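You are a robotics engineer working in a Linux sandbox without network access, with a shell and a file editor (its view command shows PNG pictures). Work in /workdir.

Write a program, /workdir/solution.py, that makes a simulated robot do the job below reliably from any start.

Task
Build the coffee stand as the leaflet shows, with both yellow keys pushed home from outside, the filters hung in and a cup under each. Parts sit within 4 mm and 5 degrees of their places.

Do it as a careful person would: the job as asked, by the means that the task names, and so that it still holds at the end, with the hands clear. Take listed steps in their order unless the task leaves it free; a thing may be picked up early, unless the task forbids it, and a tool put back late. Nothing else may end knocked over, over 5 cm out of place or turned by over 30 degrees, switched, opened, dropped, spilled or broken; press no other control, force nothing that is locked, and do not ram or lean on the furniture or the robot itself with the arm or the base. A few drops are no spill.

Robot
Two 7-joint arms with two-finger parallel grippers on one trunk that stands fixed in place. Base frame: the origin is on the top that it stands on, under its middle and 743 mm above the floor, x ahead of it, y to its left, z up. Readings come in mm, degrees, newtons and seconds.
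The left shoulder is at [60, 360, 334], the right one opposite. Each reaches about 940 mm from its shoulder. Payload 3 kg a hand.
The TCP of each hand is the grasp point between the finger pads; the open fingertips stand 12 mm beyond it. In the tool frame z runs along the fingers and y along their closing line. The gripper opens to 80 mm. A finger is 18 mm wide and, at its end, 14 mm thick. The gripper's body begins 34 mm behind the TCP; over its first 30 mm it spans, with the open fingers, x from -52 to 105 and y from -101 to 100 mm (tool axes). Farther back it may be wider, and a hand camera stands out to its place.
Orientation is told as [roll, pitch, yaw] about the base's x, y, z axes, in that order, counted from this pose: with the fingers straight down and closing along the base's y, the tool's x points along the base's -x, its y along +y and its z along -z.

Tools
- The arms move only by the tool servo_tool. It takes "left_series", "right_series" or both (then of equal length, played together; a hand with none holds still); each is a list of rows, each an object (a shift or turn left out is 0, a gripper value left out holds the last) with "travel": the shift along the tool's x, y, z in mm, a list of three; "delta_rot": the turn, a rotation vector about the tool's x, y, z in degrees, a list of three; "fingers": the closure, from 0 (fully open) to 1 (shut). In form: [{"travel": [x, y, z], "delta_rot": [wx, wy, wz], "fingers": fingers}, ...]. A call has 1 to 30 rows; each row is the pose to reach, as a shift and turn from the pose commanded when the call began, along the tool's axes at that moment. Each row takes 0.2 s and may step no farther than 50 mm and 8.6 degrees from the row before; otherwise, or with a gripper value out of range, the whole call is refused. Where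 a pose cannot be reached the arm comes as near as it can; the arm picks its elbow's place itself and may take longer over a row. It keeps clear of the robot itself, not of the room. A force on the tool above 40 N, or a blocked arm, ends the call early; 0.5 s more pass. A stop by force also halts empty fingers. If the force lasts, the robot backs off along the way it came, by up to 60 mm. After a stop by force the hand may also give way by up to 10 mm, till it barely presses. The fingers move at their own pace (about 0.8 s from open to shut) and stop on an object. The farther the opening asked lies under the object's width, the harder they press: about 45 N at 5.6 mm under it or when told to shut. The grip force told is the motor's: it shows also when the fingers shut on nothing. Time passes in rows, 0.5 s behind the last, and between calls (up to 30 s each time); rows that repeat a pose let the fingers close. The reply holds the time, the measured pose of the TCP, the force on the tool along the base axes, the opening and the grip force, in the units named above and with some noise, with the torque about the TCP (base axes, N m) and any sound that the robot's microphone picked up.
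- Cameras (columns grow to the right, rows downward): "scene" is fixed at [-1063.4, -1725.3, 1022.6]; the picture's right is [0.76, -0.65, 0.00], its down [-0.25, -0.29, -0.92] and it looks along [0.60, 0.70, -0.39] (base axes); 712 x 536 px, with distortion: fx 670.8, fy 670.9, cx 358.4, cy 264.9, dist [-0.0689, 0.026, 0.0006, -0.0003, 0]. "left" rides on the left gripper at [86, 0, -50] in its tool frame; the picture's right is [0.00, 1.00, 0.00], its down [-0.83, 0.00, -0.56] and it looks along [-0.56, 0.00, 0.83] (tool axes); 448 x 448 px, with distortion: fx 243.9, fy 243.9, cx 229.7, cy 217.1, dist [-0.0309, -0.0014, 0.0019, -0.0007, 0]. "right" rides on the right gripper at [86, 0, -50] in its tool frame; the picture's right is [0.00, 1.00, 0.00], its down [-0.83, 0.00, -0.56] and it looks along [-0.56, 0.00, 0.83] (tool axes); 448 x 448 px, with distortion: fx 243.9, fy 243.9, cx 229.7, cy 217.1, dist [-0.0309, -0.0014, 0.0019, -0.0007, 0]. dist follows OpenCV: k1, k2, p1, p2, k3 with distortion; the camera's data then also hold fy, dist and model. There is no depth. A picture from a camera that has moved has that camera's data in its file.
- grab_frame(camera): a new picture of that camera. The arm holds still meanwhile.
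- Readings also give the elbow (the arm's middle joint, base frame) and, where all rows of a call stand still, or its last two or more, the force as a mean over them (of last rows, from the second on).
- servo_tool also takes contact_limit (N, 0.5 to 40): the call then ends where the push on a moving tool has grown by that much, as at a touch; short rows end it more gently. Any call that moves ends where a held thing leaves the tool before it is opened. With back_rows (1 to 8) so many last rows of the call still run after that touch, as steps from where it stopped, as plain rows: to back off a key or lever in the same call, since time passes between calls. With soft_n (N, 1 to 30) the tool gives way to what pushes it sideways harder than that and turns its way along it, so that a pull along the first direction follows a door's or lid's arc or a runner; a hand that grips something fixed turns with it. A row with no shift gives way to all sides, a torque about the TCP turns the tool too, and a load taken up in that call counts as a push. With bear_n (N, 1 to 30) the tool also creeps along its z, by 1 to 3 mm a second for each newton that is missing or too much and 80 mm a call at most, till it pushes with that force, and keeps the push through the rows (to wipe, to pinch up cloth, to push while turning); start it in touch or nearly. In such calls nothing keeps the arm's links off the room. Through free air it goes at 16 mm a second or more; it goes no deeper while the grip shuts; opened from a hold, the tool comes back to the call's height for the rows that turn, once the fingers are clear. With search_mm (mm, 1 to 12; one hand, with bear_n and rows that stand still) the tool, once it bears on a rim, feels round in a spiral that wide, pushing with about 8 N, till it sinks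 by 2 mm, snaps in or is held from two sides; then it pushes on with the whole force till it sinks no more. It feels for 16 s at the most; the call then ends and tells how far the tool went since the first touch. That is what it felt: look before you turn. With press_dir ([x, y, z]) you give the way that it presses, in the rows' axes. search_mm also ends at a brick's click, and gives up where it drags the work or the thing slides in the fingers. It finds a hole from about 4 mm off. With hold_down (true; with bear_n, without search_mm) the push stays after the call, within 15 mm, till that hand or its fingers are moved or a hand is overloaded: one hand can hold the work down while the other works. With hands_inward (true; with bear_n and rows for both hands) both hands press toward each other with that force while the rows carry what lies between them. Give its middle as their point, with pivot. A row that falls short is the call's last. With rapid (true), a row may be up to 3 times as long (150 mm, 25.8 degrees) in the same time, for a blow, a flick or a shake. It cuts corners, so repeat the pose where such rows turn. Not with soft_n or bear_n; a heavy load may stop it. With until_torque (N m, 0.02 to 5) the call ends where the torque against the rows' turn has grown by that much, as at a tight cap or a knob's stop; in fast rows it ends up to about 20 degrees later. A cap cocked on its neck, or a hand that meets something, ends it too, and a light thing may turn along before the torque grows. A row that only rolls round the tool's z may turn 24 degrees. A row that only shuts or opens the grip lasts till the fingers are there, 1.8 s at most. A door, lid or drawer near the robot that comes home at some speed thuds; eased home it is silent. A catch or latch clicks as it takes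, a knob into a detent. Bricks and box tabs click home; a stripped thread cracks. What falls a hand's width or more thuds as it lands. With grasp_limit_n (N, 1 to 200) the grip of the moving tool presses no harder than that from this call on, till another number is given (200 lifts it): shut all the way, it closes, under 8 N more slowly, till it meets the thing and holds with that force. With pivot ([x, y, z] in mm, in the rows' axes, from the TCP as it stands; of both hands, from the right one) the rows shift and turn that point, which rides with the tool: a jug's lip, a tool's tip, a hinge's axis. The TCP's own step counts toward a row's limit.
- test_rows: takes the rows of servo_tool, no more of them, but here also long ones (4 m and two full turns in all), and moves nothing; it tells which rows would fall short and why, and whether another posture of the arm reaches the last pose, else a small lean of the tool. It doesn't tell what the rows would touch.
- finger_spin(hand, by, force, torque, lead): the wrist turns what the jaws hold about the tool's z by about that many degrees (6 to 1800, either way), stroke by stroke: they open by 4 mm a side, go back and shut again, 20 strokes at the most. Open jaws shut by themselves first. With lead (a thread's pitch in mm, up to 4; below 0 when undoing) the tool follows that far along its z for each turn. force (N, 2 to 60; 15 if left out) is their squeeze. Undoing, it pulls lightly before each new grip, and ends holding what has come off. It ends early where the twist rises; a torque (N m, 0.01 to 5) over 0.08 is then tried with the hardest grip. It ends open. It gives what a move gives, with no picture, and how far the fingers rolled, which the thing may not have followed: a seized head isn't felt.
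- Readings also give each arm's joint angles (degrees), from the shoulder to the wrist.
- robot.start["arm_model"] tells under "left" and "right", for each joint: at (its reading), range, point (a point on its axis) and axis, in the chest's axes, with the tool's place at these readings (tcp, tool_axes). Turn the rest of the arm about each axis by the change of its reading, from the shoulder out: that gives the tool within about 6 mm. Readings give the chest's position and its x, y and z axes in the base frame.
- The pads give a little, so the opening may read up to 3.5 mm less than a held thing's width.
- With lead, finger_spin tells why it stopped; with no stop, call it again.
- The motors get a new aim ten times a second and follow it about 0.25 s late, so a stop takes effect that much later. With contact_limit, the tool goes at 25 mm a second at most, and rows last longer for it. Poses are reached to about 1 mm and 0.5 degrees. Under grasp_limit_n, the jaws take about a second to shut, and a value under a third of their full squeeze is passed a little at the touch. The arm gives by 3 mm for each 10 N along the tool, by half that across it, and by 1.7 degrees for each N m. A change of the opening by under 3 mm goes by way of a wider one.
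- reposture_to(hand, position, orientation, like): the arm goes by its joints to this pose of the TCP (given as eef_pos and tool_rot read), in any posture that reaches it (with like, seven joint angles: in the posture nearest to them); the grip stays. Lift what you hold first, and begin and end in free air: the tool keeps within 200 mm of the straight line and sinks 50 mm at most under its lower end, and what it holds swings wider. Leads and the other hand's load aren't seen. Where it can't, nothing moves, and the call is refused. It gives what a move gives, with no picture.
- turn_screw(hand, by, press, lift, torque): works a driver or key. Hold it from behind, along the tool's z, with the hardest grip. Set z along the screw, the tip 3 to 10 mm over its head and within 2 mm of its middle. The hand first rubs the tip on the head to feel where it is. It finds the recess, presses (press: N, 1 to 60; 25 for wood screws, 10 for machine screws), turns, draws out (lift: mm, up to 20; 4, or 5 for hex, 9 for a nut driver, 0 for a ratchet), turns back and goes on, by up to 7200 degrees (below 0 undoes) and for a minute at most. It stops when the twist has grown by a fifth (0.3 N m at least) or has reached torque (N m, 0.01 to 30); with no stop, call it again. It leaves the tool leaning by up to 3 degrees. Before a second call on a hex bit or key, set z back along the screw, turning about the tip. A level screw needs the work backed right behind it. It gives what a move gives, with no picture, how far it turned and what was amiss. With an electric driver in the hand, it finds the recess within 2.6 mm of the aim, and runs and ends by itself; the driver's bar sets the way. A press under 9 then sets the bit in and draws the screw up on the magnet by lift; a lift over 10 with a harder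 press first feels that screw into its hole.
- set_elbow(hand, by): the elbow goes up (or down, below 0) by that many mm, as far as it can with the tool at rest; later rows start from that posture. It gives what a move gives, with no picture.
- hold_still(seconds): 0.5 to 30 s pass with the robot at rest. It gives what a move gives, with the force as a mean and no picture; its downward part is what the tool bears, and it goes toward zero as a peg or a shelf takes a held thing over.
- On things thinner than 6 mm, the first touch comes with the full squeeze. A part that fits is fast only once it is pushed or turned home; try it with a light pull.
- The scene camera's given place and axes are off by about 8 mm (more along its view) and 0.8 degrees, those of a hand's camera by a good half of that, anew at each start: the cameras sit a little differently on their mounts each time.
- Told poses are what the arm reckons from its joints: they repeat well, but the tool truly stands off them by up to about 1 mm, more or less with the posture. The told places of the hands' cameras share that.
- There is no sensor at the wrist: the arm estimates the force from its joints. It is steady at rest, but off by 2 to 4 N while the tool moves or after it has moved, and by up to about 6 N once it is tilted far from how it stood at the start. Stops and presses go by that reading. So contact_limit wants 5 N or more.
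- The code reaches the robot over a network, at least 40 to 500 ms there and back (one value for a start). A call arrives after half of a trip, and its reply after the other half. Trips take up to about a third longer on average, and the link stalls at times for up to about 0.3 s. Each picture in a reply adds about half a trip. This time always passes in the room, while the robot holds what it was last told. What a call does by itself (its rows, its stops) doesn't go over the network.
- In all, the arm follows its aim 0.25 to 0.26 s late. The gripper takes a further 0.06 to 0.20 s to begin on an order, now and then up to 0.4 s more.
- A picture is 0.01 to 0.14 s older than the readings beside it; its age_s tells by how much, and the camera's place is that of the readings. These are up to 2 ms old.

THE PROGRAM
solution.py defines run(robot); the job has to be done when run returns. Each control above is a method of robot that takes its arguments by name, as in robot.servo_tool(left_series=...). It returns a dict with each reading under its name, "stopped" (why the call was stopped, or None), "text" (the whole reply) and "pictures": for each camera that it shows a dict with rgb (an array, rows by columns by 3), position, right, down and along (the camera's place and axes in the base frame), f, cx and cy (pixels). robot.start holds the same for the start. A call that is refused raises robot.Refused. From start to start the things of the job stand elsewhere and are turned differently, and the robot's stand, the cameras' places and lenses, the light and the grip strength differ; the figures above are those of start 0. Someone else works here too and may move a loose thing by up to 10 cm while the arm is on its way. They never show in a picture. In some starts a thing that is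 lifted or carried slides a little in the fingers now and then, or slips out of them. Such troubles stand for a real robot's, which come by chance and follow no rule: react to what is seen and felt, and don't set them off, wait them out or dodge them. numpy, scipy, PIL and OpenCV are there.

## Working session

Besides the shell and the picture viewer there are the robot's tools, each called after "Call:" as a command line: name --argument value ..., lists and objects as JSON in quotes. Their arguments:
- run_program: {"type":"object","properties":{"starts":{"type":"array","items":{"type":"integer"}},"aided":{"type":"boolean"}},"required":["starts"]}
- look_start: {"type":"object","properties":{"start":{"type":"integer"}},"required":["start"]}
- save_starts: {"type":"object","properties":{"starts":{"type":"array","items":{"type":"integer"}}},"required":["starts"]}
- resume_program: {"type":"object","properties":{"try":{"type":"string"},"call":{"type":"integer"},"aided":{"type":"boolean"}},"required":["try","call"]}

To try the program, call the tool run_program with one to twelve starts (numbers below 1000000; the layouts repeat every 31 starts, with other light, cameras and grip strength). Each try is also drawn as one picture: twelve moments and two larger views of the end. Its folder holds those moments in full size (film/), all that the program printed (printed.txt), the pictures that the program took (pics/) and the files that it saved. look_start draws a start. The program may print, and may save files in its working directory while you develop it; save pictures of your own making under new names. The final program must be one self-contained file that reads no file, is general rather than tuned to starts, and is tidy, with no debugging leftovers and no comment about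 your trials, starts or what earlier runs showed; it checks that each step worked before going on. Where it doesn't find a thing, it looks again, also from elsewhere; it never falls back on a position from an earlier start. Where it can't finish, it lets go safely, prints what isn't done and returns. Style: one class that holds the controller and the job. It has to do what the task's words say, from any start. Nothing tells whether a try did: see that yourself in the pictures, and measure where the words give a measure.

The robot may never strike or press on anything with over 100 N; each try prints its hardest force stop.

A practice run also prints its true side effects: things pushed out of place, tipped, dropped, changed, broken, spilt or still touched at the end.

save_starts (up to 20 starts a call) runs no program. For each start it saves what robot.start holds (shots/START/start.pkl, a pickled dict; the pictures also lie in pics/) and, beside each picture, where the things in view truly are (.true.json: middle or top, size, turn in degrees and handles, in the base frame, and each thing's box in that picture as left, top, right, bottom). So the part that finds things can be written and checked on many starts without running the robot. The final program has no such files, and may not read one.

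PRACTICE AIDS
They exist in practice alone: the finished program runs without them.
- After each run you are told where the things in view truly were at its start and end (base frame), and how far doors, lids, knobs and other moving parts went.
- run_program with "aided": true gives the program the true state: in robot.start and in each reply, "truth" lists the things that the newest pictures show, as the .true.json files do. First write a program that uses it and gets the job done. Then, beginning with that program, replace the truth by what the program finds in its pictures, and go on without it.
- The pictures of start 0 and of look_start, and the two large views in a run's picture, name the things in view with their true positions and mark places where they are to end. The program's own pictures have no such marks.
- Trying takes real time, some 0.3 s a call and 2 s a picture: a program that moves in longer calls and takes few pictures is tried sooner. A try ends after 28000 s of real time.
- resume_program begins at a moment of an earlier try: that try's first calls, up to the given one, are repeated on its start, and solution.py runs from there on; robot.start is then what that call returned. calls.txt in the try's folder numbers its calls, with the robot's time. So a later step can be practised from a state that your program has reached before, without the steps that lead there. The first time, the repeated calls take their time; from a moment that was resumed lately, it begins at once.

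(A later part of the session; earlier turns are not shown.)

```bash
cd /workdir && cat build.py && cat src/00_head.py src/10_shapes.py src/15_grasps.py
```

```text
import glob,sys,re
def source(dev=True,skip=()):
    t=''.join(open(f).read() for f in sorted(glob.glob('/workdir/src/*.py')) if not any(s in f for s in skip))
    if not dev: t=''.join(l for l in t.splitlines(True) if not l.rstrip().endswith('#DEV'))
    return t
if __name__=='__main__':
    mode=sys.argv[1] if len(sys.argv)>1 else 'dev'
    t=source(mode!='final')
    if mode!='final':
        t+='\n\n'+open('/workdir/devhook.py').read()
        if mode!='dev': t+='\n\n'+open(mode).read()
    compile(t,'solution.py','exec'); open('/workdir/solution.py','w').write(t)
"""Builds the two-cup coffee stand: uprights, cups, filter board, keys, filters.

The parts are found with the hand cameras by fitting their shapes to the pictures. Grasps and
paths are planned against those shapes, joints are closed by feel, and every step is checked.
Lengths are in mm, forces in N; poses are 4 x 4 matrices in the robot's base frame.
"""
import contextlib
import copy
import functools
import itertools
from types import SimpleNamespace as Record

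import cv2
import numpy as np
from scipy.spatial.transform import Rotation


# ---------------------------------------------------------------------------------- poses

def pose(position=(0, 0, 0), rotation=np.eye(3)):
    matrix = np.eye(4)
    matrix[:3, :3], matrix[:3, 3] = rotation, position
    return matrix


def shift(x=0.0, y=0.0, z=0.0):
    return pose((x, y, z))


def turn(axes, *degrees):
    angles = degrees if len(degrees) > 1 else degrees[0]
    return pose(rotation=Rotation.from_euler(axes, angles, degrees=True).as_matrix())


def twist(step):
    """The pose of a shift step[:3] and a rotation vector step[3:] in radians."""
    return pose(step[:3], Rotation.from_rotvec(step[3:]).as_matrix())


def inverse(matrix):
    return pose(-matrix[:3, 3] @ matrix[:3, :3], matrix[:3, :3].T)


def carry(matrix, points):
    return np.asarray(points, float) @ matrix[:3, :3].T + matrix[:3, 3]


def moved(matrix, vector):
    return pose(matrix[:3, 3] + vector, matrix[:3, :3])


def gap(first, second):
    """The distance and the angle in degrees between two poses."""
    angle = Rotation.from_matrix(first[:3, :3].T @ second[:3, :3]).magnitude()
    return np.linalg.norm(first[:3, 3] - second[:3, 3]), np.degrees(angle)


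def blend(first, second, share):
    spin = Rotation.from_matrix(first[:3, :3].T @ second[:3, :3]).as_rotvec()
    return pose(first[:3, 3] + share * (second[:3, 3] - first[:3, 3]),
                first[:3, :3] @ Rotation.from_rotvec(share * spin).as_matrix())


def heading(matrix, axis=0):
    return np.degrees(np.arctan2(matrix[1, axis], matrix[0, axis]))


def roll_pitch_yaw(matrix):
    yaw = heading(matrix)
    rest = turn('z', -yaw) @ matrix
    return np.degrees([np.arctan2(-rest[1, 2], rest[1, 1]), np.arctan2(-rest[2, 0], rest[0, 0])]).tolist() + [float(yaw)]


def unit(vectors):
    return vectors / np.maximum(np.linalg.norm(vectors, axis=-1, keepdims=True), 1e-9)


def ramp(values, low, high):
    return np.clip((values - low) / (high - low), 0, 1)


def lattice(*axes):
    """Every combination of the values on the axes, one to a row."""
    return np.stack(np.meshgrid(*axes, indexing='ij'), -1).reshape(-1, len(axes)).astype(float)


# --------------------------------------------------------------------------------- shapes

def box(low, high, frame=np.eye(4)):
    low, high = np.minimum(low, high), np.maximum(low, high)
    return Record(frame=frame @ pose((low + high) / 2), half=(high - low) / 2, profile=None)


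def shell(profile, half, frame=np.eye(4)):
    """All within `half` of a line of (radius, height) points that is spun about z."""
    return Record(frame=frame, half=half, profile=np.array(profile, float))


def solid_distance(solid, points):
    """The signed distance to a solid from points that are given one to a column."""
    local = solid.frame[:3, :3].T @ (points - solid.frame[:3, 3:])
    if solid.profile is None:
        over = np.abs(local) - solid.half[:, None]
        return np.sqrt((np.maximum(over, 0) ** 2).sum(0)) + np.minimum(over.max(0), 0)
    out, up = np.diff(solid.profile, axis=0).T[..., None]
    radius, height = np.hypot(local[0], local[1]) - solid.profile[:-1, :1], local[2] - solid.profile[:-1, 1:]
    along = np.clip((radius * out + height * up) / (out ** 2 + up ** 2), 0, 1)
    return np.sqrt(((radius - along * out) ** 2 + (height - along * up) ** 2).min(0)) - solid.half


def shape_distance(body, points):
    """The signed distance from points, given in a shape's frame, to that shape."""
    points = np.ascontiguousarray(points.T)
    distance = np.min([solid_distance(solid, points) for solid in body.solids], axis=0)
    for hole in body.holes:
        distance = np.maximum(distance, -solid_distance(hole, points))
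    return distance


def corners(solid):
    signs = lattice(*[(-1, 1)] * 3)
    if solid.profile is None:
        return carry(solid.frame, signs * solid.half)
    radius, heights = solid.profile[:, 0].max(), solid.profile[:, 1]
    half = np.array([radius, radius, np.ptp(heights) / 2]) + solid.half
    return carry(solid.frame, signs * half + [0, 0, (heights.min() + heights.max()) / 2])


def ring(x, radius, z):
    angles = np.linspace(0, 2 * np.pi, 49)
    return np.c_[x + radius * np.cos(angles), radius * np.sin(angles), np.full(49, z)]


def frame_line(x, half_x, half_y, z):
    return [(x + a * half_x, b * half_y, z) for a, b in ((1, 1), (-1, 1), (-1, -1), (1, -1), (1, 1))]


def resample(line, step):
    """Evenly spaced points on a line through corners, and its direction at each."""
    line = np.array(line, float)
    reach = np.r_[0, np.cumsum(np.linalg.norm(np.diff(line, axis=0), axis=1))]
    places = np.arange(step / 2, reach[-1], step)
    piece = np.searchsorted(reach, places) - 1
    directions = unit(np.diff(line, axis=0))[piece]
    return line[piece] + directions * (places - reach[piece])[:, None], directions


def shape(solids, holes=(), lines=(), tubes=(), spun=None):
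    """A body with what pictures show of it: sharp edges, round bars and a profile spun about z."""
    hull = np.vstack([corners(solid) for solid in solids])
    samples = [(*resample(line, 0.5), 0) for line in lines]
    samples += [(*resample(line, 0.5), side * radius) for line, radius in tubes for side in (-1, 1)]
    samples = samples or [(hull, hull, 0)]
    return Record(solids=solids, holes=holes, low=hull.min(0), high=hull.max(0),
                  points=np.vstack([s[0] for s in samples]),
                  directions=np.vstack([s[1] for s in samples]),
                  radii=np.vstack([np.full((len(s[0]), 1), s[2]) for s in samples]),
                  spun=spun and resample(spun, 0.5))


def outline(body, eye):
    """Points and directions of a shape's edges as seen from an eye in the shape's frame."""
    points = [body.points + body.radii * unit(np.cross(body.directions, body.points - eye))]
    directions = [body.directions]
    if body.spun:
        profile, slope = body.spun
        cosine = (profile[:, 0] - slope[:, 0] / slope[:, 1] * (profile[:, 1] - eye[2])) / np.hypot(*eye[:2])
        seen = np.abs(cosine) < 0.9
        for side in (-1, 1):
            angle = np.arctan2(eye[1], eye[0]) + side * np.arccos(cosine[seen])
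            around = np.c_[np.cos(angle), np.sin(angle), np.ones(len(angle))]
            points.append(around * profile[seen][:, [0, 0, 1]])
            directions.append(around * slope[seen][:, [0, 0, 1]])
    return np.vstack(points), np.vstack(directions)


SIDES = (-1, 1)
MORTISE_X, SEAT_X = 125.0, 52.0         # from the stand's middle to an upright and to a cup
BASE_TOP, SEAT_Z, TENON = 30.0, 27.0, 20.0
SHOULDER_Z, BOARD_TOP = 200.0, 214.0    # the filter board's underside and top in the stand
ALONG_X = turn('y', 90)                 # spins a profile about x instead of z
SHEET = turn('y', -58)                  # the leaflet's face: x up the sheet, z out of it
BAG = [(30.8, -1), (29, -15), (26.5, -35), (21, -55), (17.3, -70), (10.7, -79), (3, -85.3)]
HANDLE = [(29, 0, 49), (43, 0, 47.5), (46.5, 0, 42.5), (46.5, 0, 27), (41, 0, 20.5), (29, 0, 17)]    # of a cup
BASE_RIM = resample(frame_line(0, 155, 65, 7), 10)[0]
GRIP_X, GRIP_Z, GRIP_RADIUS = (60.0, 106.0), 8.7, 6.9   # the green grip of a filter


def base_shape():
    mortises = [box((s * MORTISE_X - 7.5, -18.5, 9), (s * MORTISE_X + 7.5, 18.5, 40)) for s in SIDES]
    seats = [shell([(0, SEAT_Z + 5), (26, SEAT_Z + 5)], 5, shift(s * SEAT_X)) for s in SIDES]
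    lines = [frame_line(0, 155, 65, BASE_TOP)]
    lines += [frame_line(s * MORTISE_X, 7.5, 18.5, BASE_TOP) for s in SIDES]
    return shape([box((-155, -65, 0), (155, 65, BASE_TOP))], mortises + seats, lines)


def board_shape():
    holes = [box((s * MORTISE_X - 7.5, -16.5, -9), (s * MORTISE_X + 7.5, 16.5, 23)) for s in SIDES]
    holes += [shell([(0, -9), (0, 23)], 34, shift(s * SEAT_X)) for s in SIDES]
    lines = [frame_line(0, 155, 50, z) for z in (0, 14)] + [ring(s * SEAT_X, 34, z) for s in SIDES for z in (0, 14)]
    lines += [frame_line(s * MORTISE_X, 7.5, 16.5, 14) for s in SIDES]
    return shape([box((-155, -50, 0), (155, 50, 14))], holes, lines)


def upright_shape():
    """Lying flat, x runs from its foot to its head, and z through its thickness. Both faces are painted."""
    solids = [box((0, -18, -7), (20, 18, 7)), box((20, -25, -7), (190, 25, 7)),
              box((190, -16, -7), (228, 16, 7))]
    half = [(3, 17.8), (20, 17.8), (20, 24.4), (190, 24.4), (190, 15.8), (222, 15.8)]
    lines = [[(x, s * y, z) for x, y in half] for s in SIDES for z in (-7, 7)]
    lines += [frame_line(209, 5, 5.5, z) for z in (-7, 7)]
    lines += [[(x, -14, s * z), (x, 14, s * z)] for x, z in ((0, 6), (228, 5.5)) for s in SIDES]
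    lines += [ring(105 + s * x, 2.6, z) for x in (21, 41, 61) for s in SIDES for z in (-7, 7)]
    lines += [ring(105, 2.2, z) for z in (-7, 7)]
    lines += [[(105 + s * x, -17, z), (105 + s * x, 17, z)] for x in (72.3, 73.5) for s in SIDES for z in (-7, 7)]
    return shape(solids, [box((204, -5.5, -9), (214, 5.5, 9))], lines)


def key_shape():
    """The origin lies under the head's front; x runs along the shank to the tip."""
    solids = [box((-20, -8, 0), (0, 8, 22)), box((0, -5, 0), (24, 5, 9)), box((24, -4, 0), (34, 4, 7))]
    lines = [frame_line(-10, 10, 8, 22), [(34, -3, 6), (34, 3, 6)]]
    lines += [[(1, s * 5, 9), (24, s * 5, 9), (34, s * 3, 6)] for s in SIDES]
    lines += [[(x, s * 8, 3), (x, s * 8, 20)] for x in (-20, 0) for s in SIDES]
    lines += [frame_line(-10, 10, 8, 0.4)] + [[(1, s * 5, 0.4), (24, s * 5, 0.4)] for s in SIDES]
    return shape(solids, (), lines)


def cup_shape():
    """The handle points along x."""
    solids = [shell([(0, 1.5), (24, 1.5), (26.2, 4), (26.2, 56.3)], 1.5), box((27, -2.5, 16), (48.5, 2.5, 50))]
    tubes = [(ring(0, 26.7, 56.3), 1.5), (HANDLE, 2.8)]
    return shape(solids, (), [ring(0, 24.2, 0.2), ring(0, 26, 1.5), ring(0, 24.3, 5)], tubes, [(27.7, 8), (27.7, 52)])


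def filter_shape():
    """The origin is the middle of the rim's underside; the handle points along x."""
    near, far = GRIP_X
    solids = [shell([(r - 1.5, z + 0.5) for r, z in BAG] + [(0, -84)], 1.5),
              shell([(32, 2.5), (37.5, 2.5)], 2.5),
              shell([(0, 41), (0, near)], 1.5, shift(z=5) @ ALONG_X),
              shell([(0, near + 7.5), (0, far - 7)], GRIP_RADIUS, shift(z=GRIP_Z) @ ALONG_X)]
    tubes = [(ring(0, 37.5, 2.5), 2.5), (ring(0, 32, 2.5), 2.5),
             ([(near + 3, 0, GRIP_Z), (far - 5, 0, GRIP_Z)], GRIP_RADIUS)]
    tubes += [([(x, -2 * y, GRIP_Z - 2 * z), (x, 2 * y, GRIP_Z + 2 * z)], 6.5)
              for x in (near + 6.5, far - 6.5) for y, z in ((1, 0), (0, 1))]
    return shape(solids, (), (), tubes, BAG)


def rack_shape():
    solids = [box((-110, -45, 88), (110, 45, 100)), box((-110, -50, 0), (110, 50, 12))]
    solids += [box((s * 110, -45, 0), (s * 98, 45, 100)) for s in SIDES]
    holes = [shell([(0, 80), (0, 110)], 34, shift(s * SEAT_X)) for s in SIDES]
    lines = [frame_line(0, 110, 45, 100)] + [ring(s * SEAT_X, 34, 100) for s in SIDES]
    return shape(solids, holes, lines)


def leaflet_shape():
    """The origin is the middle of the sheet's lower edge; x points away from the reader."""
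    solids = [box((0, -212, -8), (313, 212, 0), SHEET), box((0, -212, 0), (200, 212, 6)),
              box((25, -212, 0), (200, 212, 35)), box((95, -212, 0), (200, 212, 145))]
    return shape(solids, (), [carry(SHEET, frame_line(156, 156, 210, 0))])


def trunk_shape():
    """What stands fixed on the table: the camera mast and the feet of both arms."""
    solids = [shell([(0, 0), (0, 55)], 52, shift(-25)), box((-140, -35, 55), (32, 35, 105)),
              shell([(0, 90), (0, 900)], 26, shift(-5) @ turn('y', -9))]
    for side in SIDES:
        solids += [box((-102, side * 266, 0), (70, side * 454, 80)),
                   shell([(0, 0), (0, 85)], 72, shift(56, side * 360)),
                   shell([(0, 100), (0, 330)], 60, shift(60, side * 360))]
    return shape(solids)


def hand_solids(opening):
    """The gripper with its camera, in the tool frame."""
    solids = [box((-20, -103, -100), (20, 103, -34)), box((-53, -17, -83), (-20, 17, -44)),
              box((-13, -14, -26), (13, 14, 2), shift(86, 0, -50) @ turn('y', -34)),
              box((0, -5, -5), (65, 5, 5), shift(25, 0, -98) @ turn('y', -24))]
    for side in SIDES:
        face = side * opening / 2
        solids += [box((-9, face, -5), (9, face + side * 14, 12)),
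                   box((-9.5, face + side * 9, -14), (9.5, face + side * 20, -5)),
                   box((-10.5, face + side * 14, -34), (10.5, face + side * 27, -14))]
    return solids


def surface(body, step):
    """Points about `step` apart on a shape's surface."""
    points = lattice(*[np.linspace(low, high, int((high - low) / step) + 2) for low, high in zip(body.low, body.high)])
    points = points[np.abs(shape_distance(body, points)) < 0.6 * step]
    for _ in range(2):
        slope = [shape_distance(body, points + d) - shape_distance(body, points - d) for d in 0.1 * np.eye(3)]
        points = points - unit(np.transpose(slope)) * shape_distance(body, points)[:, None]
    return points


def hand_balls(opening):
    return hand_cover(int(round(opening)))


@functools.cache
def hand_cover(opening):
    """The hand up to the wrist as points in the tool frame, with the room that each needs."""
    balls = [(x, y, -88, 17) for x in (-17, 17) for y in (-30, 0, 30)]
    balls += [(0, 0, z, 48) for z in (-145, -175, -205, -235, -255)]
    balls += [(-r, s * r, z, 27) for r in (32, 50) for z in (-130, -142) for s in SIDES]
    balls += [(0, s * 55, -122, 22) for s in SIDES]
    for i, solid in enumerate(hand_solids(opening)):
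        points = surface(shape([solid]), 11 if i < 4 else 6)
        balls += list(np.c_[points, np.full(len(points), 2.5 if i < 4 else 0)])
    return np.array(balls)


@functools.cache
def load_points(kind):
    return surface(SHAPES[kind], dict(key=6, cup=8, filter=8, leaflet=25, trunk=25).get(kind, 11))


@functools.cache
def colour_probes(kind):
    """Points within a shape, where its colour shows, and points just around it."""
    body, chance = SHAPES[kind], np.random.default_rng(0)
    points = chance.uniform(body.low - 12, body.high + 12, (20000, 3))
    depth = shape_distance(COLOURED.get(kind, body), points)
    level = (np.abs(points[:, 2] - (body.low[2] + body.high[2]) / 2) < 4) | (kind not in ('upright', 'board'))
    return points[depth < -1.5][:40], points[(depth > 5) & (depth < 10) & level][:50]


def pad_edges(opening):
    """The edges of both dark finger pads, with the direction that leads off the pad."""
    edges = []
    for side in SIDES:
        inner, outer = side * (opening / 2 + 3), side * (opening / 2 + 8.5)
        edges += [([(9, inner, 12), (9, outer, 12)], (0, 0, 1)),
                  ([(9, outer, 11), (9, outer, -4)], (0, side, 0)),
                  ([(8, outer, -5), (-8, outer, -5)], (0, side, 0)),
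                  ([(-9, outer, -5), (-9, inner, -5)], (-1, 0, 0))]
    samples = [(*resample(line, 1.5), away) for line, away in edges]
    return (np.vstack([s[0] for s in samples]), np.vstack([s[1] for s in samples]),
            np.vstack([np.tile(s[2], (len(s[0]), 1)) for s in samples]))


SHAPES = dict(base=base_shape(), board=board_shape(), upright=upright_shape(), key=key_shape(),
              cup=cup_shape(), filter=filter_shape(), rack=rack_shape(), leaflet=leaflet_shape(),
              trunk=trunk_shape(), bowl=shape(cup_shape().solids[:1]),
              handle=shape(cup_shape().solids[1:], tubes=[(HANDLE, 2.8)]),
              stroke=shape([box((-40, -105, -190), (40, 105, -34)), box((-55, -20, -190), (112, 20, -34)),
                            shell([(0, -150), (0, -380)], 60)]),            # the room that a hand needs to come in
              beyond=shape([box((212, -110, 0), (400, 190, 1400))]),        # the post behind the leaflet
              clutter=shape([box((140, -900, 0), (900, 600, 270)),          # where anything may stand, unseen
                             box((790, -900, 0), (900, 600, 1400))]))
COLOURED = dict(upright=shape([box((28, -21, -7), (182, 21, 7))]),  # where a thing's colour is, if not all over it
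                cup=shape([shell([(0, 24), (0, 34)], 27)]), filter=shape(SHAPES['filter'].solids[-1:]))


def part(kind, placed):
    """A thing in the room; `seat` tells its place in the stand once it is there."""
    return Record(identity=object(), kind=kind, pose=placed, seat=None, in_hand=None, sure=True, rough=False,
                  pinches=0, shifts=0, match=0.0, seen=0)


def points_of(thing):
    return carry(thing.pose, load_points(thing.kind))


def distance_to(things, points, reach):
    """The signed distance from each point to the nearest thing, or `reach` where that is less."""
    reach = np.broadcast_to(reach, len(points)).astype(float)
    nearest = reach.copy()
    if not len(points):
        return nearest
    points = np.ascontiguousarray(points.T)
    low, high = points.min(1) - reach.max(), points.max(1) + reach.max()
    for thing in things:
        body, spin = SHAPES[thing.kind], thing.pose[:3, :3]
        centre, half = (body.low + body.high) / 2, (body.high - body.low) / 2
        middle, extent = carry(thing.pose, centre), np.abs(spin) @ half
        if (middle + extent < low).any() or (middle - extent > high).any():
            continue
        local = spin.T @ (points - middle[:, None])
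        near = np.flatnonzero((np.abs(local) - half[:, None]).max(0) < np.maximum(nearest, 0))
        if len(near):
            nearest[near] = np.minimum(nearest[near], shape_distance(body, local[:, near].T + centre))
    return nearest


# --------------------------------------------------------------------------------- grasps

DOWN = turn('y', 180)       # the tool at roll, pitch and yaw zero
UP = np.array([0, 0, 1.0])


def grasp(frame, width, cost, opening=None, seats=True):
    """A way to hold a thing: the tool's pose in the thing's frame, and the width between the pads.

    With `seats` false, it serves only to move the thing about the table.
    """
    return Record(pose=frame, width=width, cost=cost, opening=opening or min(width + 24, 80), seats=seats)


def from_above(x, tilts, floor=0.0):
    """Tool poses that close across x with the fingertips just over the floor, leaning along x."""
    for tilt, yaw in itertools.product(tilts, (0, 180)):
        height = floor + 1.8 + 12 * np.cos(np.radians(tilt)) + 9 * np.sin(np.radians(abs(tilt)))
        yield shift(x, 0, height) @ turn('y', tilt) @ turn('z', yaw) @ DOWN, tilt, yaw


def bridge_grasps(floor, width, tilts):
    """The fingers go into the two round holes and take the bridge between them."""
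    return [grasp(turn('z', 90) @ frame, width, abs(tilt) / 40, 60) for frame, tilt, _ in from_above(0, tilts, floor)]


def upright_grasps(_):
    """A lean toward the head, with the camera toward the foot, shows the tenon best."""
    return [grasp(frame, 50 if x < 190 else 32, abs(x - 90) / 60 + abs(tilt - 32) / 60, seats=yaw == 0 and x < 150)
            for x in (32, 60, 90, 115, 140, 165, 204, 219)
            for frame, tilt, yaw in from_above(x, (-45, -35, -20, 0, 12, 24, 34, 45), floor=-7)]


def cup_grasps(up):
    """Around its body; where it only has to be moved, also by its wall, its foot, its handle or its ends."""
    upmost = np.degrees(np.arctan2(up[1], up[0]))
    around = [grasp(turn('z', yaw) @ shift(z=42) @ turn('y', tilt) @ DOWN @ shift(z=-3 * (abs(tilt) > 40)), 55.5, abs(tilt) / 40)
              for yaw in range(0, 360, 10) for tilt in (0, -15, 15, -30, 30, -45, 45)]
    by_wall = [grasp(turn('z', yaw) @ shift(0, 26.5 * side, 50) @ DOWN, 3, 1.5, 24, False)
               for yaw in range(0, 360, 15) for side in SIDES]
    by_foot = [grasp(turn('z', yaw) @ shift(z=16) @ turn('y', tilt) @ shift(z=-3), 55.5, 1, seats=False)
               for yaw in range(0, 360, 10) for tilt in (-45, 45)]
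    across = [grasp(shift(z=z) @ turn('z', upmost + roll) @ turn('y', tilt) @ turn('z', yaw) @ DOWN @ shift(z=-6),
                    55.5, 1 + abs(z - 30) / 10, 70 if z != 30 else 80, False)
              for z in (30, 16, 44) for roll in (0, -15, 15, -30, 30) for tilt in range(45, 136, 15) for yaw in (0, 180)]
    by_ends = [grasp(shift(z=29) @ turn('z', upmost + roll) @ shift(21) @ turn('y', 90) @ turn('z', yaw) @ DOWN, 58, 3, 74, False)
               for roll in range(-45, 46, 15) for yaw in (90, -90)]
    by_handle = [grasp(shift(45, 0, 34) @ turn('y', tilt) @ turn('z', yaw) @ DOWN, 5, 3, 22, False)
                 for tilt in range(45, 136, 15) for yaw in (0, 180)]
    return by_foot if up[2] < -0.5 else around + by_wall + (across + by_ends + by_handle if up[2] < 0.5 else [])


def key_grasps(up):
    """Across its head; where it only has to be moved or stood up, also by the head's other faces."""
    across = [grasp(frame, 16, abs(tilt) / 40 + 0.3 * (yaw == 0), 34)
              for frame, tilt, yaw in from_above(-12, (0, -15, 15, -30, 30, -40, 40, -48, 48))]
    lengthwise = [grasp(shift(-10, 0, 12) @ turn('x', roll) @ shift(z=10.8 + abs(roll) / 17) @ turn('z', yaw) @ DOWN,
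                        20, 1 + abs(roll) / 40, 40, False)
                  for roll in (0, -20, 20, -35, 35, -45, 45, -52, 52) for yaw in (90, -90)]
    by_corner = [grasp(shift(-10, 0, 11) @ turn('y', tilt) @ shift(z=10) @ turn('z', yaw) @ DOWN, 16, 1, 34, False)
                 for tilt in (45, 52, 128, 135) for yaw in (0, 180)]
    by_top = [grasp(shift(-12, 0, 22) @ turn('y', tilt) @ turn('z', yaw) @ DOWN, 16, 3, 34, False)
              for tilt in (-54, 54) for yaw in (0, 180)]
    faces = [(shift(-10, 0, 11) @ turn('x', s * 90), 22, -8) for s in SIDES]
    faces += [(shift(-10, 0, 19.5) @ turn('zx', 90, s * 90), 20, -8) for s in SIDES]
    faces += [(shift(-10, 0, 11) @ turn('x', 180), 16, -11)]
    faces += [(shift(-10, 0, 11) @ turn('zy', yaw, 90), width, -4) for yaw, width in ((0, 16), (90, 22))]
    fallen = [grasp(face @ frame, width, 3, width + 14, False) for face, width, floor in faces
              for frame, _, _ in from_above(0, range(-45, 46, 15), floor) if face[:3, 2] @ up > 0.7]
    return across + lengthwise + fallen + (by_corner if up[2] < 0.7 else by_top)


def pinches():
    """From above, around the back of a key's head and the far face of the tenon that it goes through."""
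    return [grasp(shift(-3) @ turn('z', 90) @ frame, 34, abs(tilt) / 40 + 3 * (opening < 68), opening)
            for frame, tilt, _ in from_above(0, (0, -12, 12, -24, 24), floor=9.7) for opening in (68, 42)]


def filter_grasps(up):
    """By the green grip; where the filter only has to be moved, also by its ring, its rim or its bag."""
    upmost = np.degrees(np.arctan2(-up[1], up[2]))
    rolls = [0] + [s * roll for roll in (7, 14, 22, 32, 45, 60, 75, 90, 110, 130, 150, 170) for s in SIDES]
    by_grip = [grasp(shift(x, 0, GRIP_Z) @ turn('x', upmost + roll) @ turn('y', tilt) @ turn('z', yaw) @ DOWN
                     @ shift(z=-depth), 13.5, abs(tilt) / 60 + abs(x - 76) / 40 + depth / 8, 30)
               for x in (76, 92) for roll in rolls for depth in (3, 7)
               for tilt in (-50, -35, -20, -10, 0, 10, 20, 35, 50) for yaw in (0, 180)]
    by_ring = [grasp(turn('z', around) @ shift(44, 0, 2.5) @ turn('y', 90) @ turn('z', yaw) @ DOWN, 5, 3, 22, False)
               for around in range(0, 360, 15) for yaw in (90, -90)]
    by_rim = [grasp(turn('z', around) @ shift(0, 35, 4) @ turn('y', tilt) @ turn('z', yaw) @ DOWN, 13.5, 3, 28, False)
              for around in range(0, 360, 15) for tilt in (0, -20, 20, -40, 40) for yaw in (0, 180)]
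    by_bag = [grasp(turn('z', around) @ shift(z=-25) @ turn('y', 90 + tilt) @ turn('z', yaw) @ DOWN @ shift(z=-6),
                    55, 3, 76, False) for around in range(0, 360, 15) for tilt in (0, 20, 40, 60) for yaw in (0, 180)]
    return by_grip + by_ring + by_rim + by_bag


GRASPS = dict(upright=upright_grasps, cup=cup_grasps, key=key_grasps, filter=filter_grasps,
              board=lambda _: bridge_grasps(0, 38, (0, -12, 12, -24, 24)),
              rack=lambda _: bridge_grasps(80, 38, (0, -15, 15, -30, 30, -42, 42, -50, 50)),
              base=lambda _: bridge_grasps(SEAT_Z - 1, 43, (0, -12, 12, -24, 24)))


def spot(placed, way, cost=0.0, place=None, side=None, final=False, after=None):
    """A goal: a pose and the way to it as offsets. One in the stand has a `place` and a `side` in it."""
    return Record(identity=object(), pose=placed, way=way, cost=cost, place=place, side=side, final=final,
                  after=placed if after is None else after)


def sides_of(kind):
    return SIDES[:LOOKS[kind].count]


def lying(kind, turned=np.eye(4), settled=None, cost=0.0):
    """How a thing is put on the table, and how it lies `after` it is let go."""
    placed = turned @ pose(-(SHAPES[kind].low + SHAPES[kind].high) / 2)
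    placed[2, 3] -= carry(placed, load_points(kind))[:, 2].min()
    if settled is None:
        return Record(pose=placed, after=placed, cost=cost)
    after = lying(kind, settled).pose
    tip = [0, 0, SHAPES[kind].low[2]]
    return Record(pose=placed, after=moved(after, (carry(placed, tip) - carry(after, tip)) * [1, 1, 0]), cost=cost)


LYING = {kind: [lying(kind)] for kind in ('upright', 'cup', 'board', 'key', 'rack')}    # the proper way is the first
LYING['cup'] += [lying('cup', turn('zy', s * 57, 90)) for s in SIDES] + [lying('cup', turn('x', 180))]
LYING['key'] += [lying('key', turn(*way)) for way in (('x', 90), ('x', -90), ('y', -90), ('x', 180))]
LYING['filter'] = [lying('filter', turn('xy', s * roll, dip), turn('xy', s * 71.4, 20), cost)
                   for roll, dip, cost in ((71.4, 20, 0), (71.4, 20, 0), (55, 12, 0.6), (40, 6, 1.2)) for s in SIDES]
```

```bash
cd /workdir && cat src/50_arm.py src/70_move.py
```

```text
    # ------------------------------------------------------------- the arms' reach and room

    def arm_model(self, hand):
        model = self.state['arm_model'][hand]
        chest = pose(self.state['chest position'], np.transpose(self.state['chest axes']))
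        axes = unit(np.array(model['axis']) @ chest[:3, :3].T)
        tool = chest @ pose(model['tcp'], Rotation.from_matrix(np.transpose(model['tool_axes'])).as_matrix())
        limits = np.radians(model['range']).T
        limits[1, 3] -= np.radians(2)       # folded farther, the arm is too near to itself
        return Record(at=np.radians(model['at']), limits=limits, tool=tool, axes=axes,
                      points=carry(chest, model['point']), cross=np.cross(np.eye(3), axes[:, None]), dead_ends=[])

    def joints(self, hand):
        return np.radians(self.state[hand + '_joint angles'])

    def forward(self, hand, angles):
        """For each row of joint angles: the tool's pose, and each joint's place and axis."""
        arm, angles = self.arms[hand], np.atleast_2d(angles)
        spin, origin, points, axes = np.tile(np.eye(3), (len(angles), 1, 1)), 0, [], []
        for change, point, axis, cross in zip((angles - arm.at).T[..., None, None], arm.points, arm.axes, arm.cross):
            points.append(spin @ point + origin)
            axes.append(spin @ axis)
            spin = spin @ (np.eye(3) + np.sin(change) * cross + (1 - np.cos(change)) * (cross @ cross))
            origin = points[-1] - spin @ point
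        tools = np.tile(np.eye(4), (len(angles), 1, 1))
        tools[:, :3, :3], tools[:, :3, 3] = spin @ arm.tool[:3, :3], spin @ arm.tool[:3, 3] + origin
        return tools, np.stack(points, 1), np.stack(axes, 1)

    def solve(self, hand, targets, angles, pull=0.15, rounds=45):
        """Joint angles for the targets, sought from the given ones, and which targets they reach."""
        low, high = self.arms[hand].limits + np.radians([[4], [-4]])
        for remaining in range(rounds, 0, -1):
            tools, points, axes = self.forward(hand, angles)
            spin = Rotation.from_matrix(targets[:, :3, :3] @ tools[:, :3, :3].transpose(0, 2, 1)).as_rotvec()
            error = np.c_[(targets - tools)[:, :3, 3] / 300, spin][..., None]
            columns = np.concatenate([np.cross(axes, tools[:, None, :3, 3] - points) / 300, axes], 2)
            rows = columns.transpose(0, 2, 1)
            away = np.maximum(low + 0.4 - angles, 0) - np.maximum(angles - high + 0.4, 0)
            drift = (pull * (remaining > 6) * ((REST - angles) * EASE + 4 * away))[..., None]
            step = (drift + columns @ np.linalg.solve(rows @ columns + 1e-3 * np.eye(6), error - rows @ drift))[..., 0]
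            angles = np.clip(angles + step / np.maximum(np.abs(step).max(1, keepdims=True) / 0.4, 1), low, high)
        return angles, np.linalg.norm(error, axis=(1, 2)) < 0.002

    def strain(self, hand, angles):
        """How awkward postures are: far from rest, near the joints' ends, stretched out, or not reached before."""
        low, high = self.arms[hand].limits
        room = np.minimum(angles - low, high - angles)
        return ((EASE * (angles - REST) ** 2).sum(-1) / 4 + 2 * (ramp(room, 0.4, 0) ** 2).sum(-1)
                + 3 * ramp(angles[..., 3], 0.95, 0.45)
                + sum(6 * ramp(np.abs(angles - end)[..., :6].max(-1), 0.7, 0.35) for end in self.arms[hand].dead_ends))

    def postures(self, hand, targets, before=None, swung=False):
        """For each target a few ways to reach it, the easiest first, and how awkward each is.

        Where the postures that come `before` are given, turning the wrist over from them counts as awkward.
        With `swung`, there are also ways with the elbow far out to a side.
        """
        targets, shoulder = np.array(targets), self.arms[hand].points[0]
        seeds = np.r_[POSTURE_SEEDS, SWUNG_SEEDS] if swung else POSTURE_SEEDS
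        angles = np.tile(seeds, (len(targets), 1, 1))
        x, y, _ = (targets[:, :3, 3] - 150 * targets[:, :3, 2] - shoulder).T
        angles[..., 0] += self.arms[hand].axes[0, 2] * np.arctan2(y, x)[:, None]
        tried = np.hypot(x, y)[:, None] < np.where(seeds[:, 3] > REST[3], 340, 960)
        costs, (rows, columns) = np.full(tried.shape, np.inf), tried.nonzero()
        if tried.any():
            angles[tried], reached = self.solve(hand, targets[rows], angles[tried], 0.15 * (columns[:, None] < len(POSTURE_SEEDS)))
            costs[tried] = np.where(reached, self.strain(hand, angles[tried]), np.inf)
        if before is not None:
            before = np.array(before)[:, None]
            costs += 4 * (np.abs(angles - before)[..., 4] > 2.2) + 8 * ((angles[..., 5] < 0.2) != (before[..., 5] < 0.2))
        order = np.argsort(costs, axis=1)
        return np.take_along_axis(angles, order[..., None], 1), np.take_along_axis(costs, order, 1)

    def arm_balls(self, hand, angles):
        """For each posture: the tool's pose, and balls (x, y, z, radius) that cover the arm."""
        tools, points, axes = self.forward(hand, angles)
        shoulder, upper, elbow, wrist = (points[:, i] for i in (1, 2, 3, 4))
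        lower = elbow + (wrist - elbow) - axes[:, 4] * ((wrist - elbow) * axes[:, 4]).sum(1, keepdims=True)
        balls = [(shoulder + s * 60 * axes[:, 1], 68) for s in SIDES]
        balls += [(shoulder + t * (upper - shoulder), 64) for t in (0.3, 0.5, 0.7, 0.9)]
        balls += [(elbow + s * 50 * axes[:, 3], 66) for s in SIDES]
        balls += [(lower + t * (wrist - lower), 60) for t in (0.1, 0.3, 0.45)]
        inward = axes[:, 5] * (-1 if hand == 'left' else 1)     # the forearm passes on this side of the wrist
        balls += [(lower + t * (wrist - lower) + 75 * inward, 42) for t in (0.55, 0.7, 0.85)]
        balls += [(wrist + d * inward, 57) for d in (-20, 30, 78)]
        return tools, np.stack([np.c_[centre, np.full(len(centre), radius)] for centre, radius in balls], 1)

    def whole_arm(self, hand, angles):
        """Balls that cover an arm with its hand in one posture."""
        tools, balls = self.arm_balls(hand, angles)
        cover = np.array([(0, -65, -65, 60), (0, 0, -65, 60), (0, 65, -65, 60), (90, 0, -70, 35), (0, 0, -10, 55),
                          (-25, 25, -140, 65), (0, 0, -200, 55), (0, 0, -255, 50)])
        return np.r_[balls[0], np.c_[carry(tools[0], cover[:, :3]), cover[:, 3]]]

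    @staticmethod
    def room(balls, things, reach=40, floor=0):
        """For each row of balls, the least gap between them and the things or the table."""
        points, radii = balls[..., :3].reshape(-1, 3), balls[..., 3].ravel()
        gaps = np.minimum(distance_to(things, points, radii + reach), points[:, 2] - floor) - radii
        return gaps.reshape(len(balls), -1).min(1)

    @staticmethod
    def spread(poses, balls):
        """The balls of a body, once for each of its poses."""
        poses = np.array(poses)
        points = balls[:, :3] @ poses[:, :3, :3].transpose(0, 2, 1) + poses[:, None, :3, 3]
        radii = balls[:, 3] if balls.shape[1] > 3 else np.zeros(len(balls))
        return np.concatenate([points, np.broadcast_to(radii[:, None], (*points.shape[:2], 1))], 2)

    def arm_room(self, hand, angles, things, other=None):
        """For each posture, the least gap between the arm and the things, the robot or the table."""
        tools, balls = self.arm_balls(hand, angles)
        partner = HANDS[hand == 'left']
        other = self.whole_arm(partner, self.joints(partner) if other is None else other)
        outer = np.concatenate([balls[:, 8:], self.spread(tools, hand_balls(80)[::12])], 1)

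        def gaps(first, second):
            apart = np.linalg.norm(first[:, :, None, :3] - second[:, None, :, :3], axis=3)
            return (apart - first[:, :, None, 3] - second[:, None, :, 3]).min((1, 2))
        return np.min([self.room(balls[:, 6:], things), gaps(np.concatenate([balls, outer], 1), other[None]) - 40,
                       gaps(outer, other[None, :3]) - 60, gaps(outer[:, 6:], balls[:, :5]) - 5,
                       self.room(outer, self.all('trunk'), 60, -100) - 22], axis=0)

    def path_room(self, hand, start, end, opening):
        """The room along a turn of the joints, evenly, from one posture to another."""
        angles = np.linspace(start, end, int(np.abs(end - start).max() / 0.035) + 2)
        tools, held = self.forward(hand, angles)[0], self.held[hand]
        things = self.besides(held)
        rooms = [self.arm_room(hand, angles, things), self.room(self.spread(tools, hand_balls(opening)), things)]
        if held:
            load = self.spread(tools @ held.in_hand, load_points(held.kind))
            upper = self.arm_balls(hand, angles)[1][:, :8]
            apart = np.linalg.norm(load[:, ::7, None, :3] - upper[:, None, :, :3], axis=3) - upper[:, None, :, 3]
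            rooms += [self.room(load, things), apart.min((1, 2))]
        return np.min(rooms, axis=0), tools[:, :3, 3]

    def route(self, hand, start, goal, opening, margin, climb=750, roundabout=False):
        """Postures that lead from one to another with a margin of room and a limited climb, or None."""
        ends = [self.path_room(hand, q, q, opening) for q in (start, goal)]
        ceiling = min(max(place[0, 2] for _, place in ends) + climb, 750)
        low, high = self.arms[hand].limits + [[0.12], [-0.12]]

        def clear(first, second):
            rooms, places = self.path_room(hand, first, second, opening)
            needs = [room[0] - 2 + 0.12 * np.linalg.norm(places - place[0], axis=1) for room, place in ends]
            return (rooms >= np.minimum(np.min(needs, axis=0), margin)).all() and places[:, 2].max() < ceiling

        def sprout(angles, attempt):
            if attempt < 8 or self.chance.random() < 0.4:
                offset = (0, 0, (70, 140, 220, 320)[attempt // 2]) if attempt < 8 else self.chance.normal((0, 0, 90), 80)
                target = moved(self.forward(hand, angles)[0][0], offset)
                target[2, 3] = min(target[2, 3], ceiling - 20)
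                return self.solve(hand, target[None], angles[None], pull=0.05, rounds=12)[0][0]
            aloft = start + self.chance.random(7) * (goal - start) + self.chance.normal(0, 0.35, 7)
            aloft[[1, 3]] = self.chance.normal((-0.2, 1.7), 0.3)
            return angles + self.chance.uniform(0.2, 1) * (aloft - angles)

        def shortened(way):
            farthest = next(i for i in range(len(way) - 1, 0, -1) if i == 1 or clear(way[0], way[i]))
            return [way[farthest]] + (shortened(way[farthest:]) if farthest < len(way) - 1 else [])

        if not roundabout and clear(start, goal):
            return [goal]
        trees = ([[start]], [[goal]])
        for attempt in range(8 * roundabout, 300 if climb > 300 else 120):
            growing, facing = trees[attempt % 2], trees[1 - attempt % 2]
            branch = growing[0 if attempt < 8 else self.chance.integers(len(growing))]
            tip = np.clip(sprout(branch[-1], attempt), low, high)
            if clear(branch[-1], tip):
                growing.append(branch + [tip])
                for other in sorted(facing, key=lambda way: np.linalg.norm((way[-1] - tip)[:6]))[:3]:
                    if clear(tip, other[-1]):
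                        way = (growing[-1] + other[::-1])[::1 if attempt % 2 == 0 else -1]
                        return way[1:] if roundabout else shortened(way)
        return None

    # ------------------------------------------------------------------- moving the arms

    def act(self, control, **arguments):
        """Calls a control and notes the readings; tells why the call was stopped, or None."""
        self.state = getattr(self.robot, control)(**arguments)
        stopped = self.state['stopped'] or ('it leant on something' if 'leant on' in self.state['text'] else None)
        if stopped and 'left the tool' in stopped:
            self.state = self.robot.hold_still(seconds=1)
            self.ncall += 1  #DEV
        for hand, thing in self.held.items():
            if thing:
                thing.pose = self.tool(hand) @ thing.in_hand
                if self.opening(hand) < self.grip[hand] / 2:
                    self.lose(hand)
        return stopped

    def lose(self, hand):
        """Notes that the held thing has fallen, and that it may have hit others."""
        thing, self.held[hand] = self.held[hand], None
        thing.pose = moved(thing.pose, -max(points_of(thing)[:, 2].min(), 0) * UP)
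        for other in self.found():
            other.sure &= bool(distance_to([other], points_of(thing)[::4], 60).min() > 50 or other.kind == 'leaflet')
        thing.match = 0.0
        self.set_fingers(hand, self.grip[hand])
        raise Setback(f'the {thing.kind} slipped out of the fingers')

    def opening(self, hand):
        return self.state[hand + '_opening']

    def force(self, hand):
        return np.array(self.state[hand + '_contact_force'])

    def slide(self, hand, target, speed=120, **options):
        """Moves the tool straight to a pose; tells why it was stopped on the way, or None."""
        start = self.tool(hand)
        distance, angle = gap(start, target)
        count = int(min(max(5 * distance / speed, angle / 5), 29)) + 1
        steps = [inverse(start) @ blend(start, target, (i + 1) / count) for i in range(count)]
        rows = [dict(travel=step[:3, 3].tolist(),
                     delta_rot=Rotation.from_matrix(step[:3, :3]).as_rotvec(degrees=True).tolist()) for step in steps]
        return self.act('servo_tool', **{hand + '_series': rows}, **options)

    def feel(self, hand, target, limit=7):
        """Moves the tool slowly toward a pose till it touches something; tells how far short it stays."""
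        self.slide(hand, target, 25, contact_limit=limit)
        return gap(self.tool(hand), target)[0]

    def glide(self, hand, target, speed=120):
        """Moves the tool straight to a pose through free air, and makes sure that it gets there."""
        stopped = self.slide(hand, target, speed)
        if stopped or np.any(np.greater(gap(self.tool(hand), target), (5, 3))):
            raise Setback(f'the {hand} arm fell short of its aim')

    def set_fingers(self, hand, opening):
        """Opens or shuts the fingers; tells why they were stopped, or None."""
        if abs(opening - self.opening(hand)) <= 1:
            return None
        return self.act('servo_tool', **{hand + '_series': [dict(fingers=1 - opening / 80)]})

    def swing(self, hand, goal):
        """Turns the joints evenly to a posture, in pieces that keep close to that way; tells whether it got there."""
        start = self.joints(hand)
        for angles in np.linspace(start, goal, int(np.abs(goal - start).max() / 1.0) + 2)[1:]:
            tool = self.forward(hand, angles)[0][0]
            try:
                stopped = self.act('reposture_to', hand=hand, position=tool[:3, 3].tolist(),
                                   orientation=roll_pitch_yaw(tool @ DOWN), like=np.degrees(angles).tolist())
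            except self.robot.Refused:
                return False
            if stopped and 'left the tool' not in stopped:
                self.rise(hand)
                return False
        return gap(self.tool(hand), tool)[0] < 15

    def rise(self, hand):
        """Draws the tool back or up a little, whichever leaves it more room."""
        tools = [self.tool(hand) @ shift(z=-40), moved(self.tool(hand), 40 * UP)]
        self.feel(hand, tools[np.argmax(self.hand_room(tools, self.opening(hand), self.besides(self.held[hand])))], 15)

    def travel(self, hand, goal):
        """Brings an arm to a posture through free air; where it is stopped, it tries by another way."""
        if np.abs(self.joints(hand) - goal).max() < (0.1 if goal is PARKED else 0.02):
            return
        limits = [(25, 80), (25, 180)] * bool(self.held[hand]) + [(25, 750), (14, 750), (7, 750)]    # loads are kept low
        for attempt in range(4):
            way = next(filter(None, (self.route(hand, self.joints(hand), goal, self.opening(hand), *limit, attempt > 0)
                                     for limit in limits)), None)
            if way and all(self.swing(hand, angles) for angles in way):
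                return
            self.note('!! no way' if way is None else '!! stopped', hand, np.degrees(self.joints(hand)), np.degrees(goal))  #DEV
            if way is None and attempt:
                break
            if way is None:
                self.rise(hand)
        self.arms[hand].dead_ends += [] if goal is PARKED else [goal]
        raise Setback(f'no free way for the {hand} arm')

    def go(self, hand, goal, opening=None):
        """Brings an arm to a posture, after the other one has got out of its way."""
        self.travel(HANDS[hand == 'left'], PARKED)
        if opening:
            self.set_fingers(hand, opening)
        self.travel(hand, goal)

    def look(self, hand):
        return self.make_view(hand, self.robot.grab_frame(camera=hand)['pictures'][hand])
```

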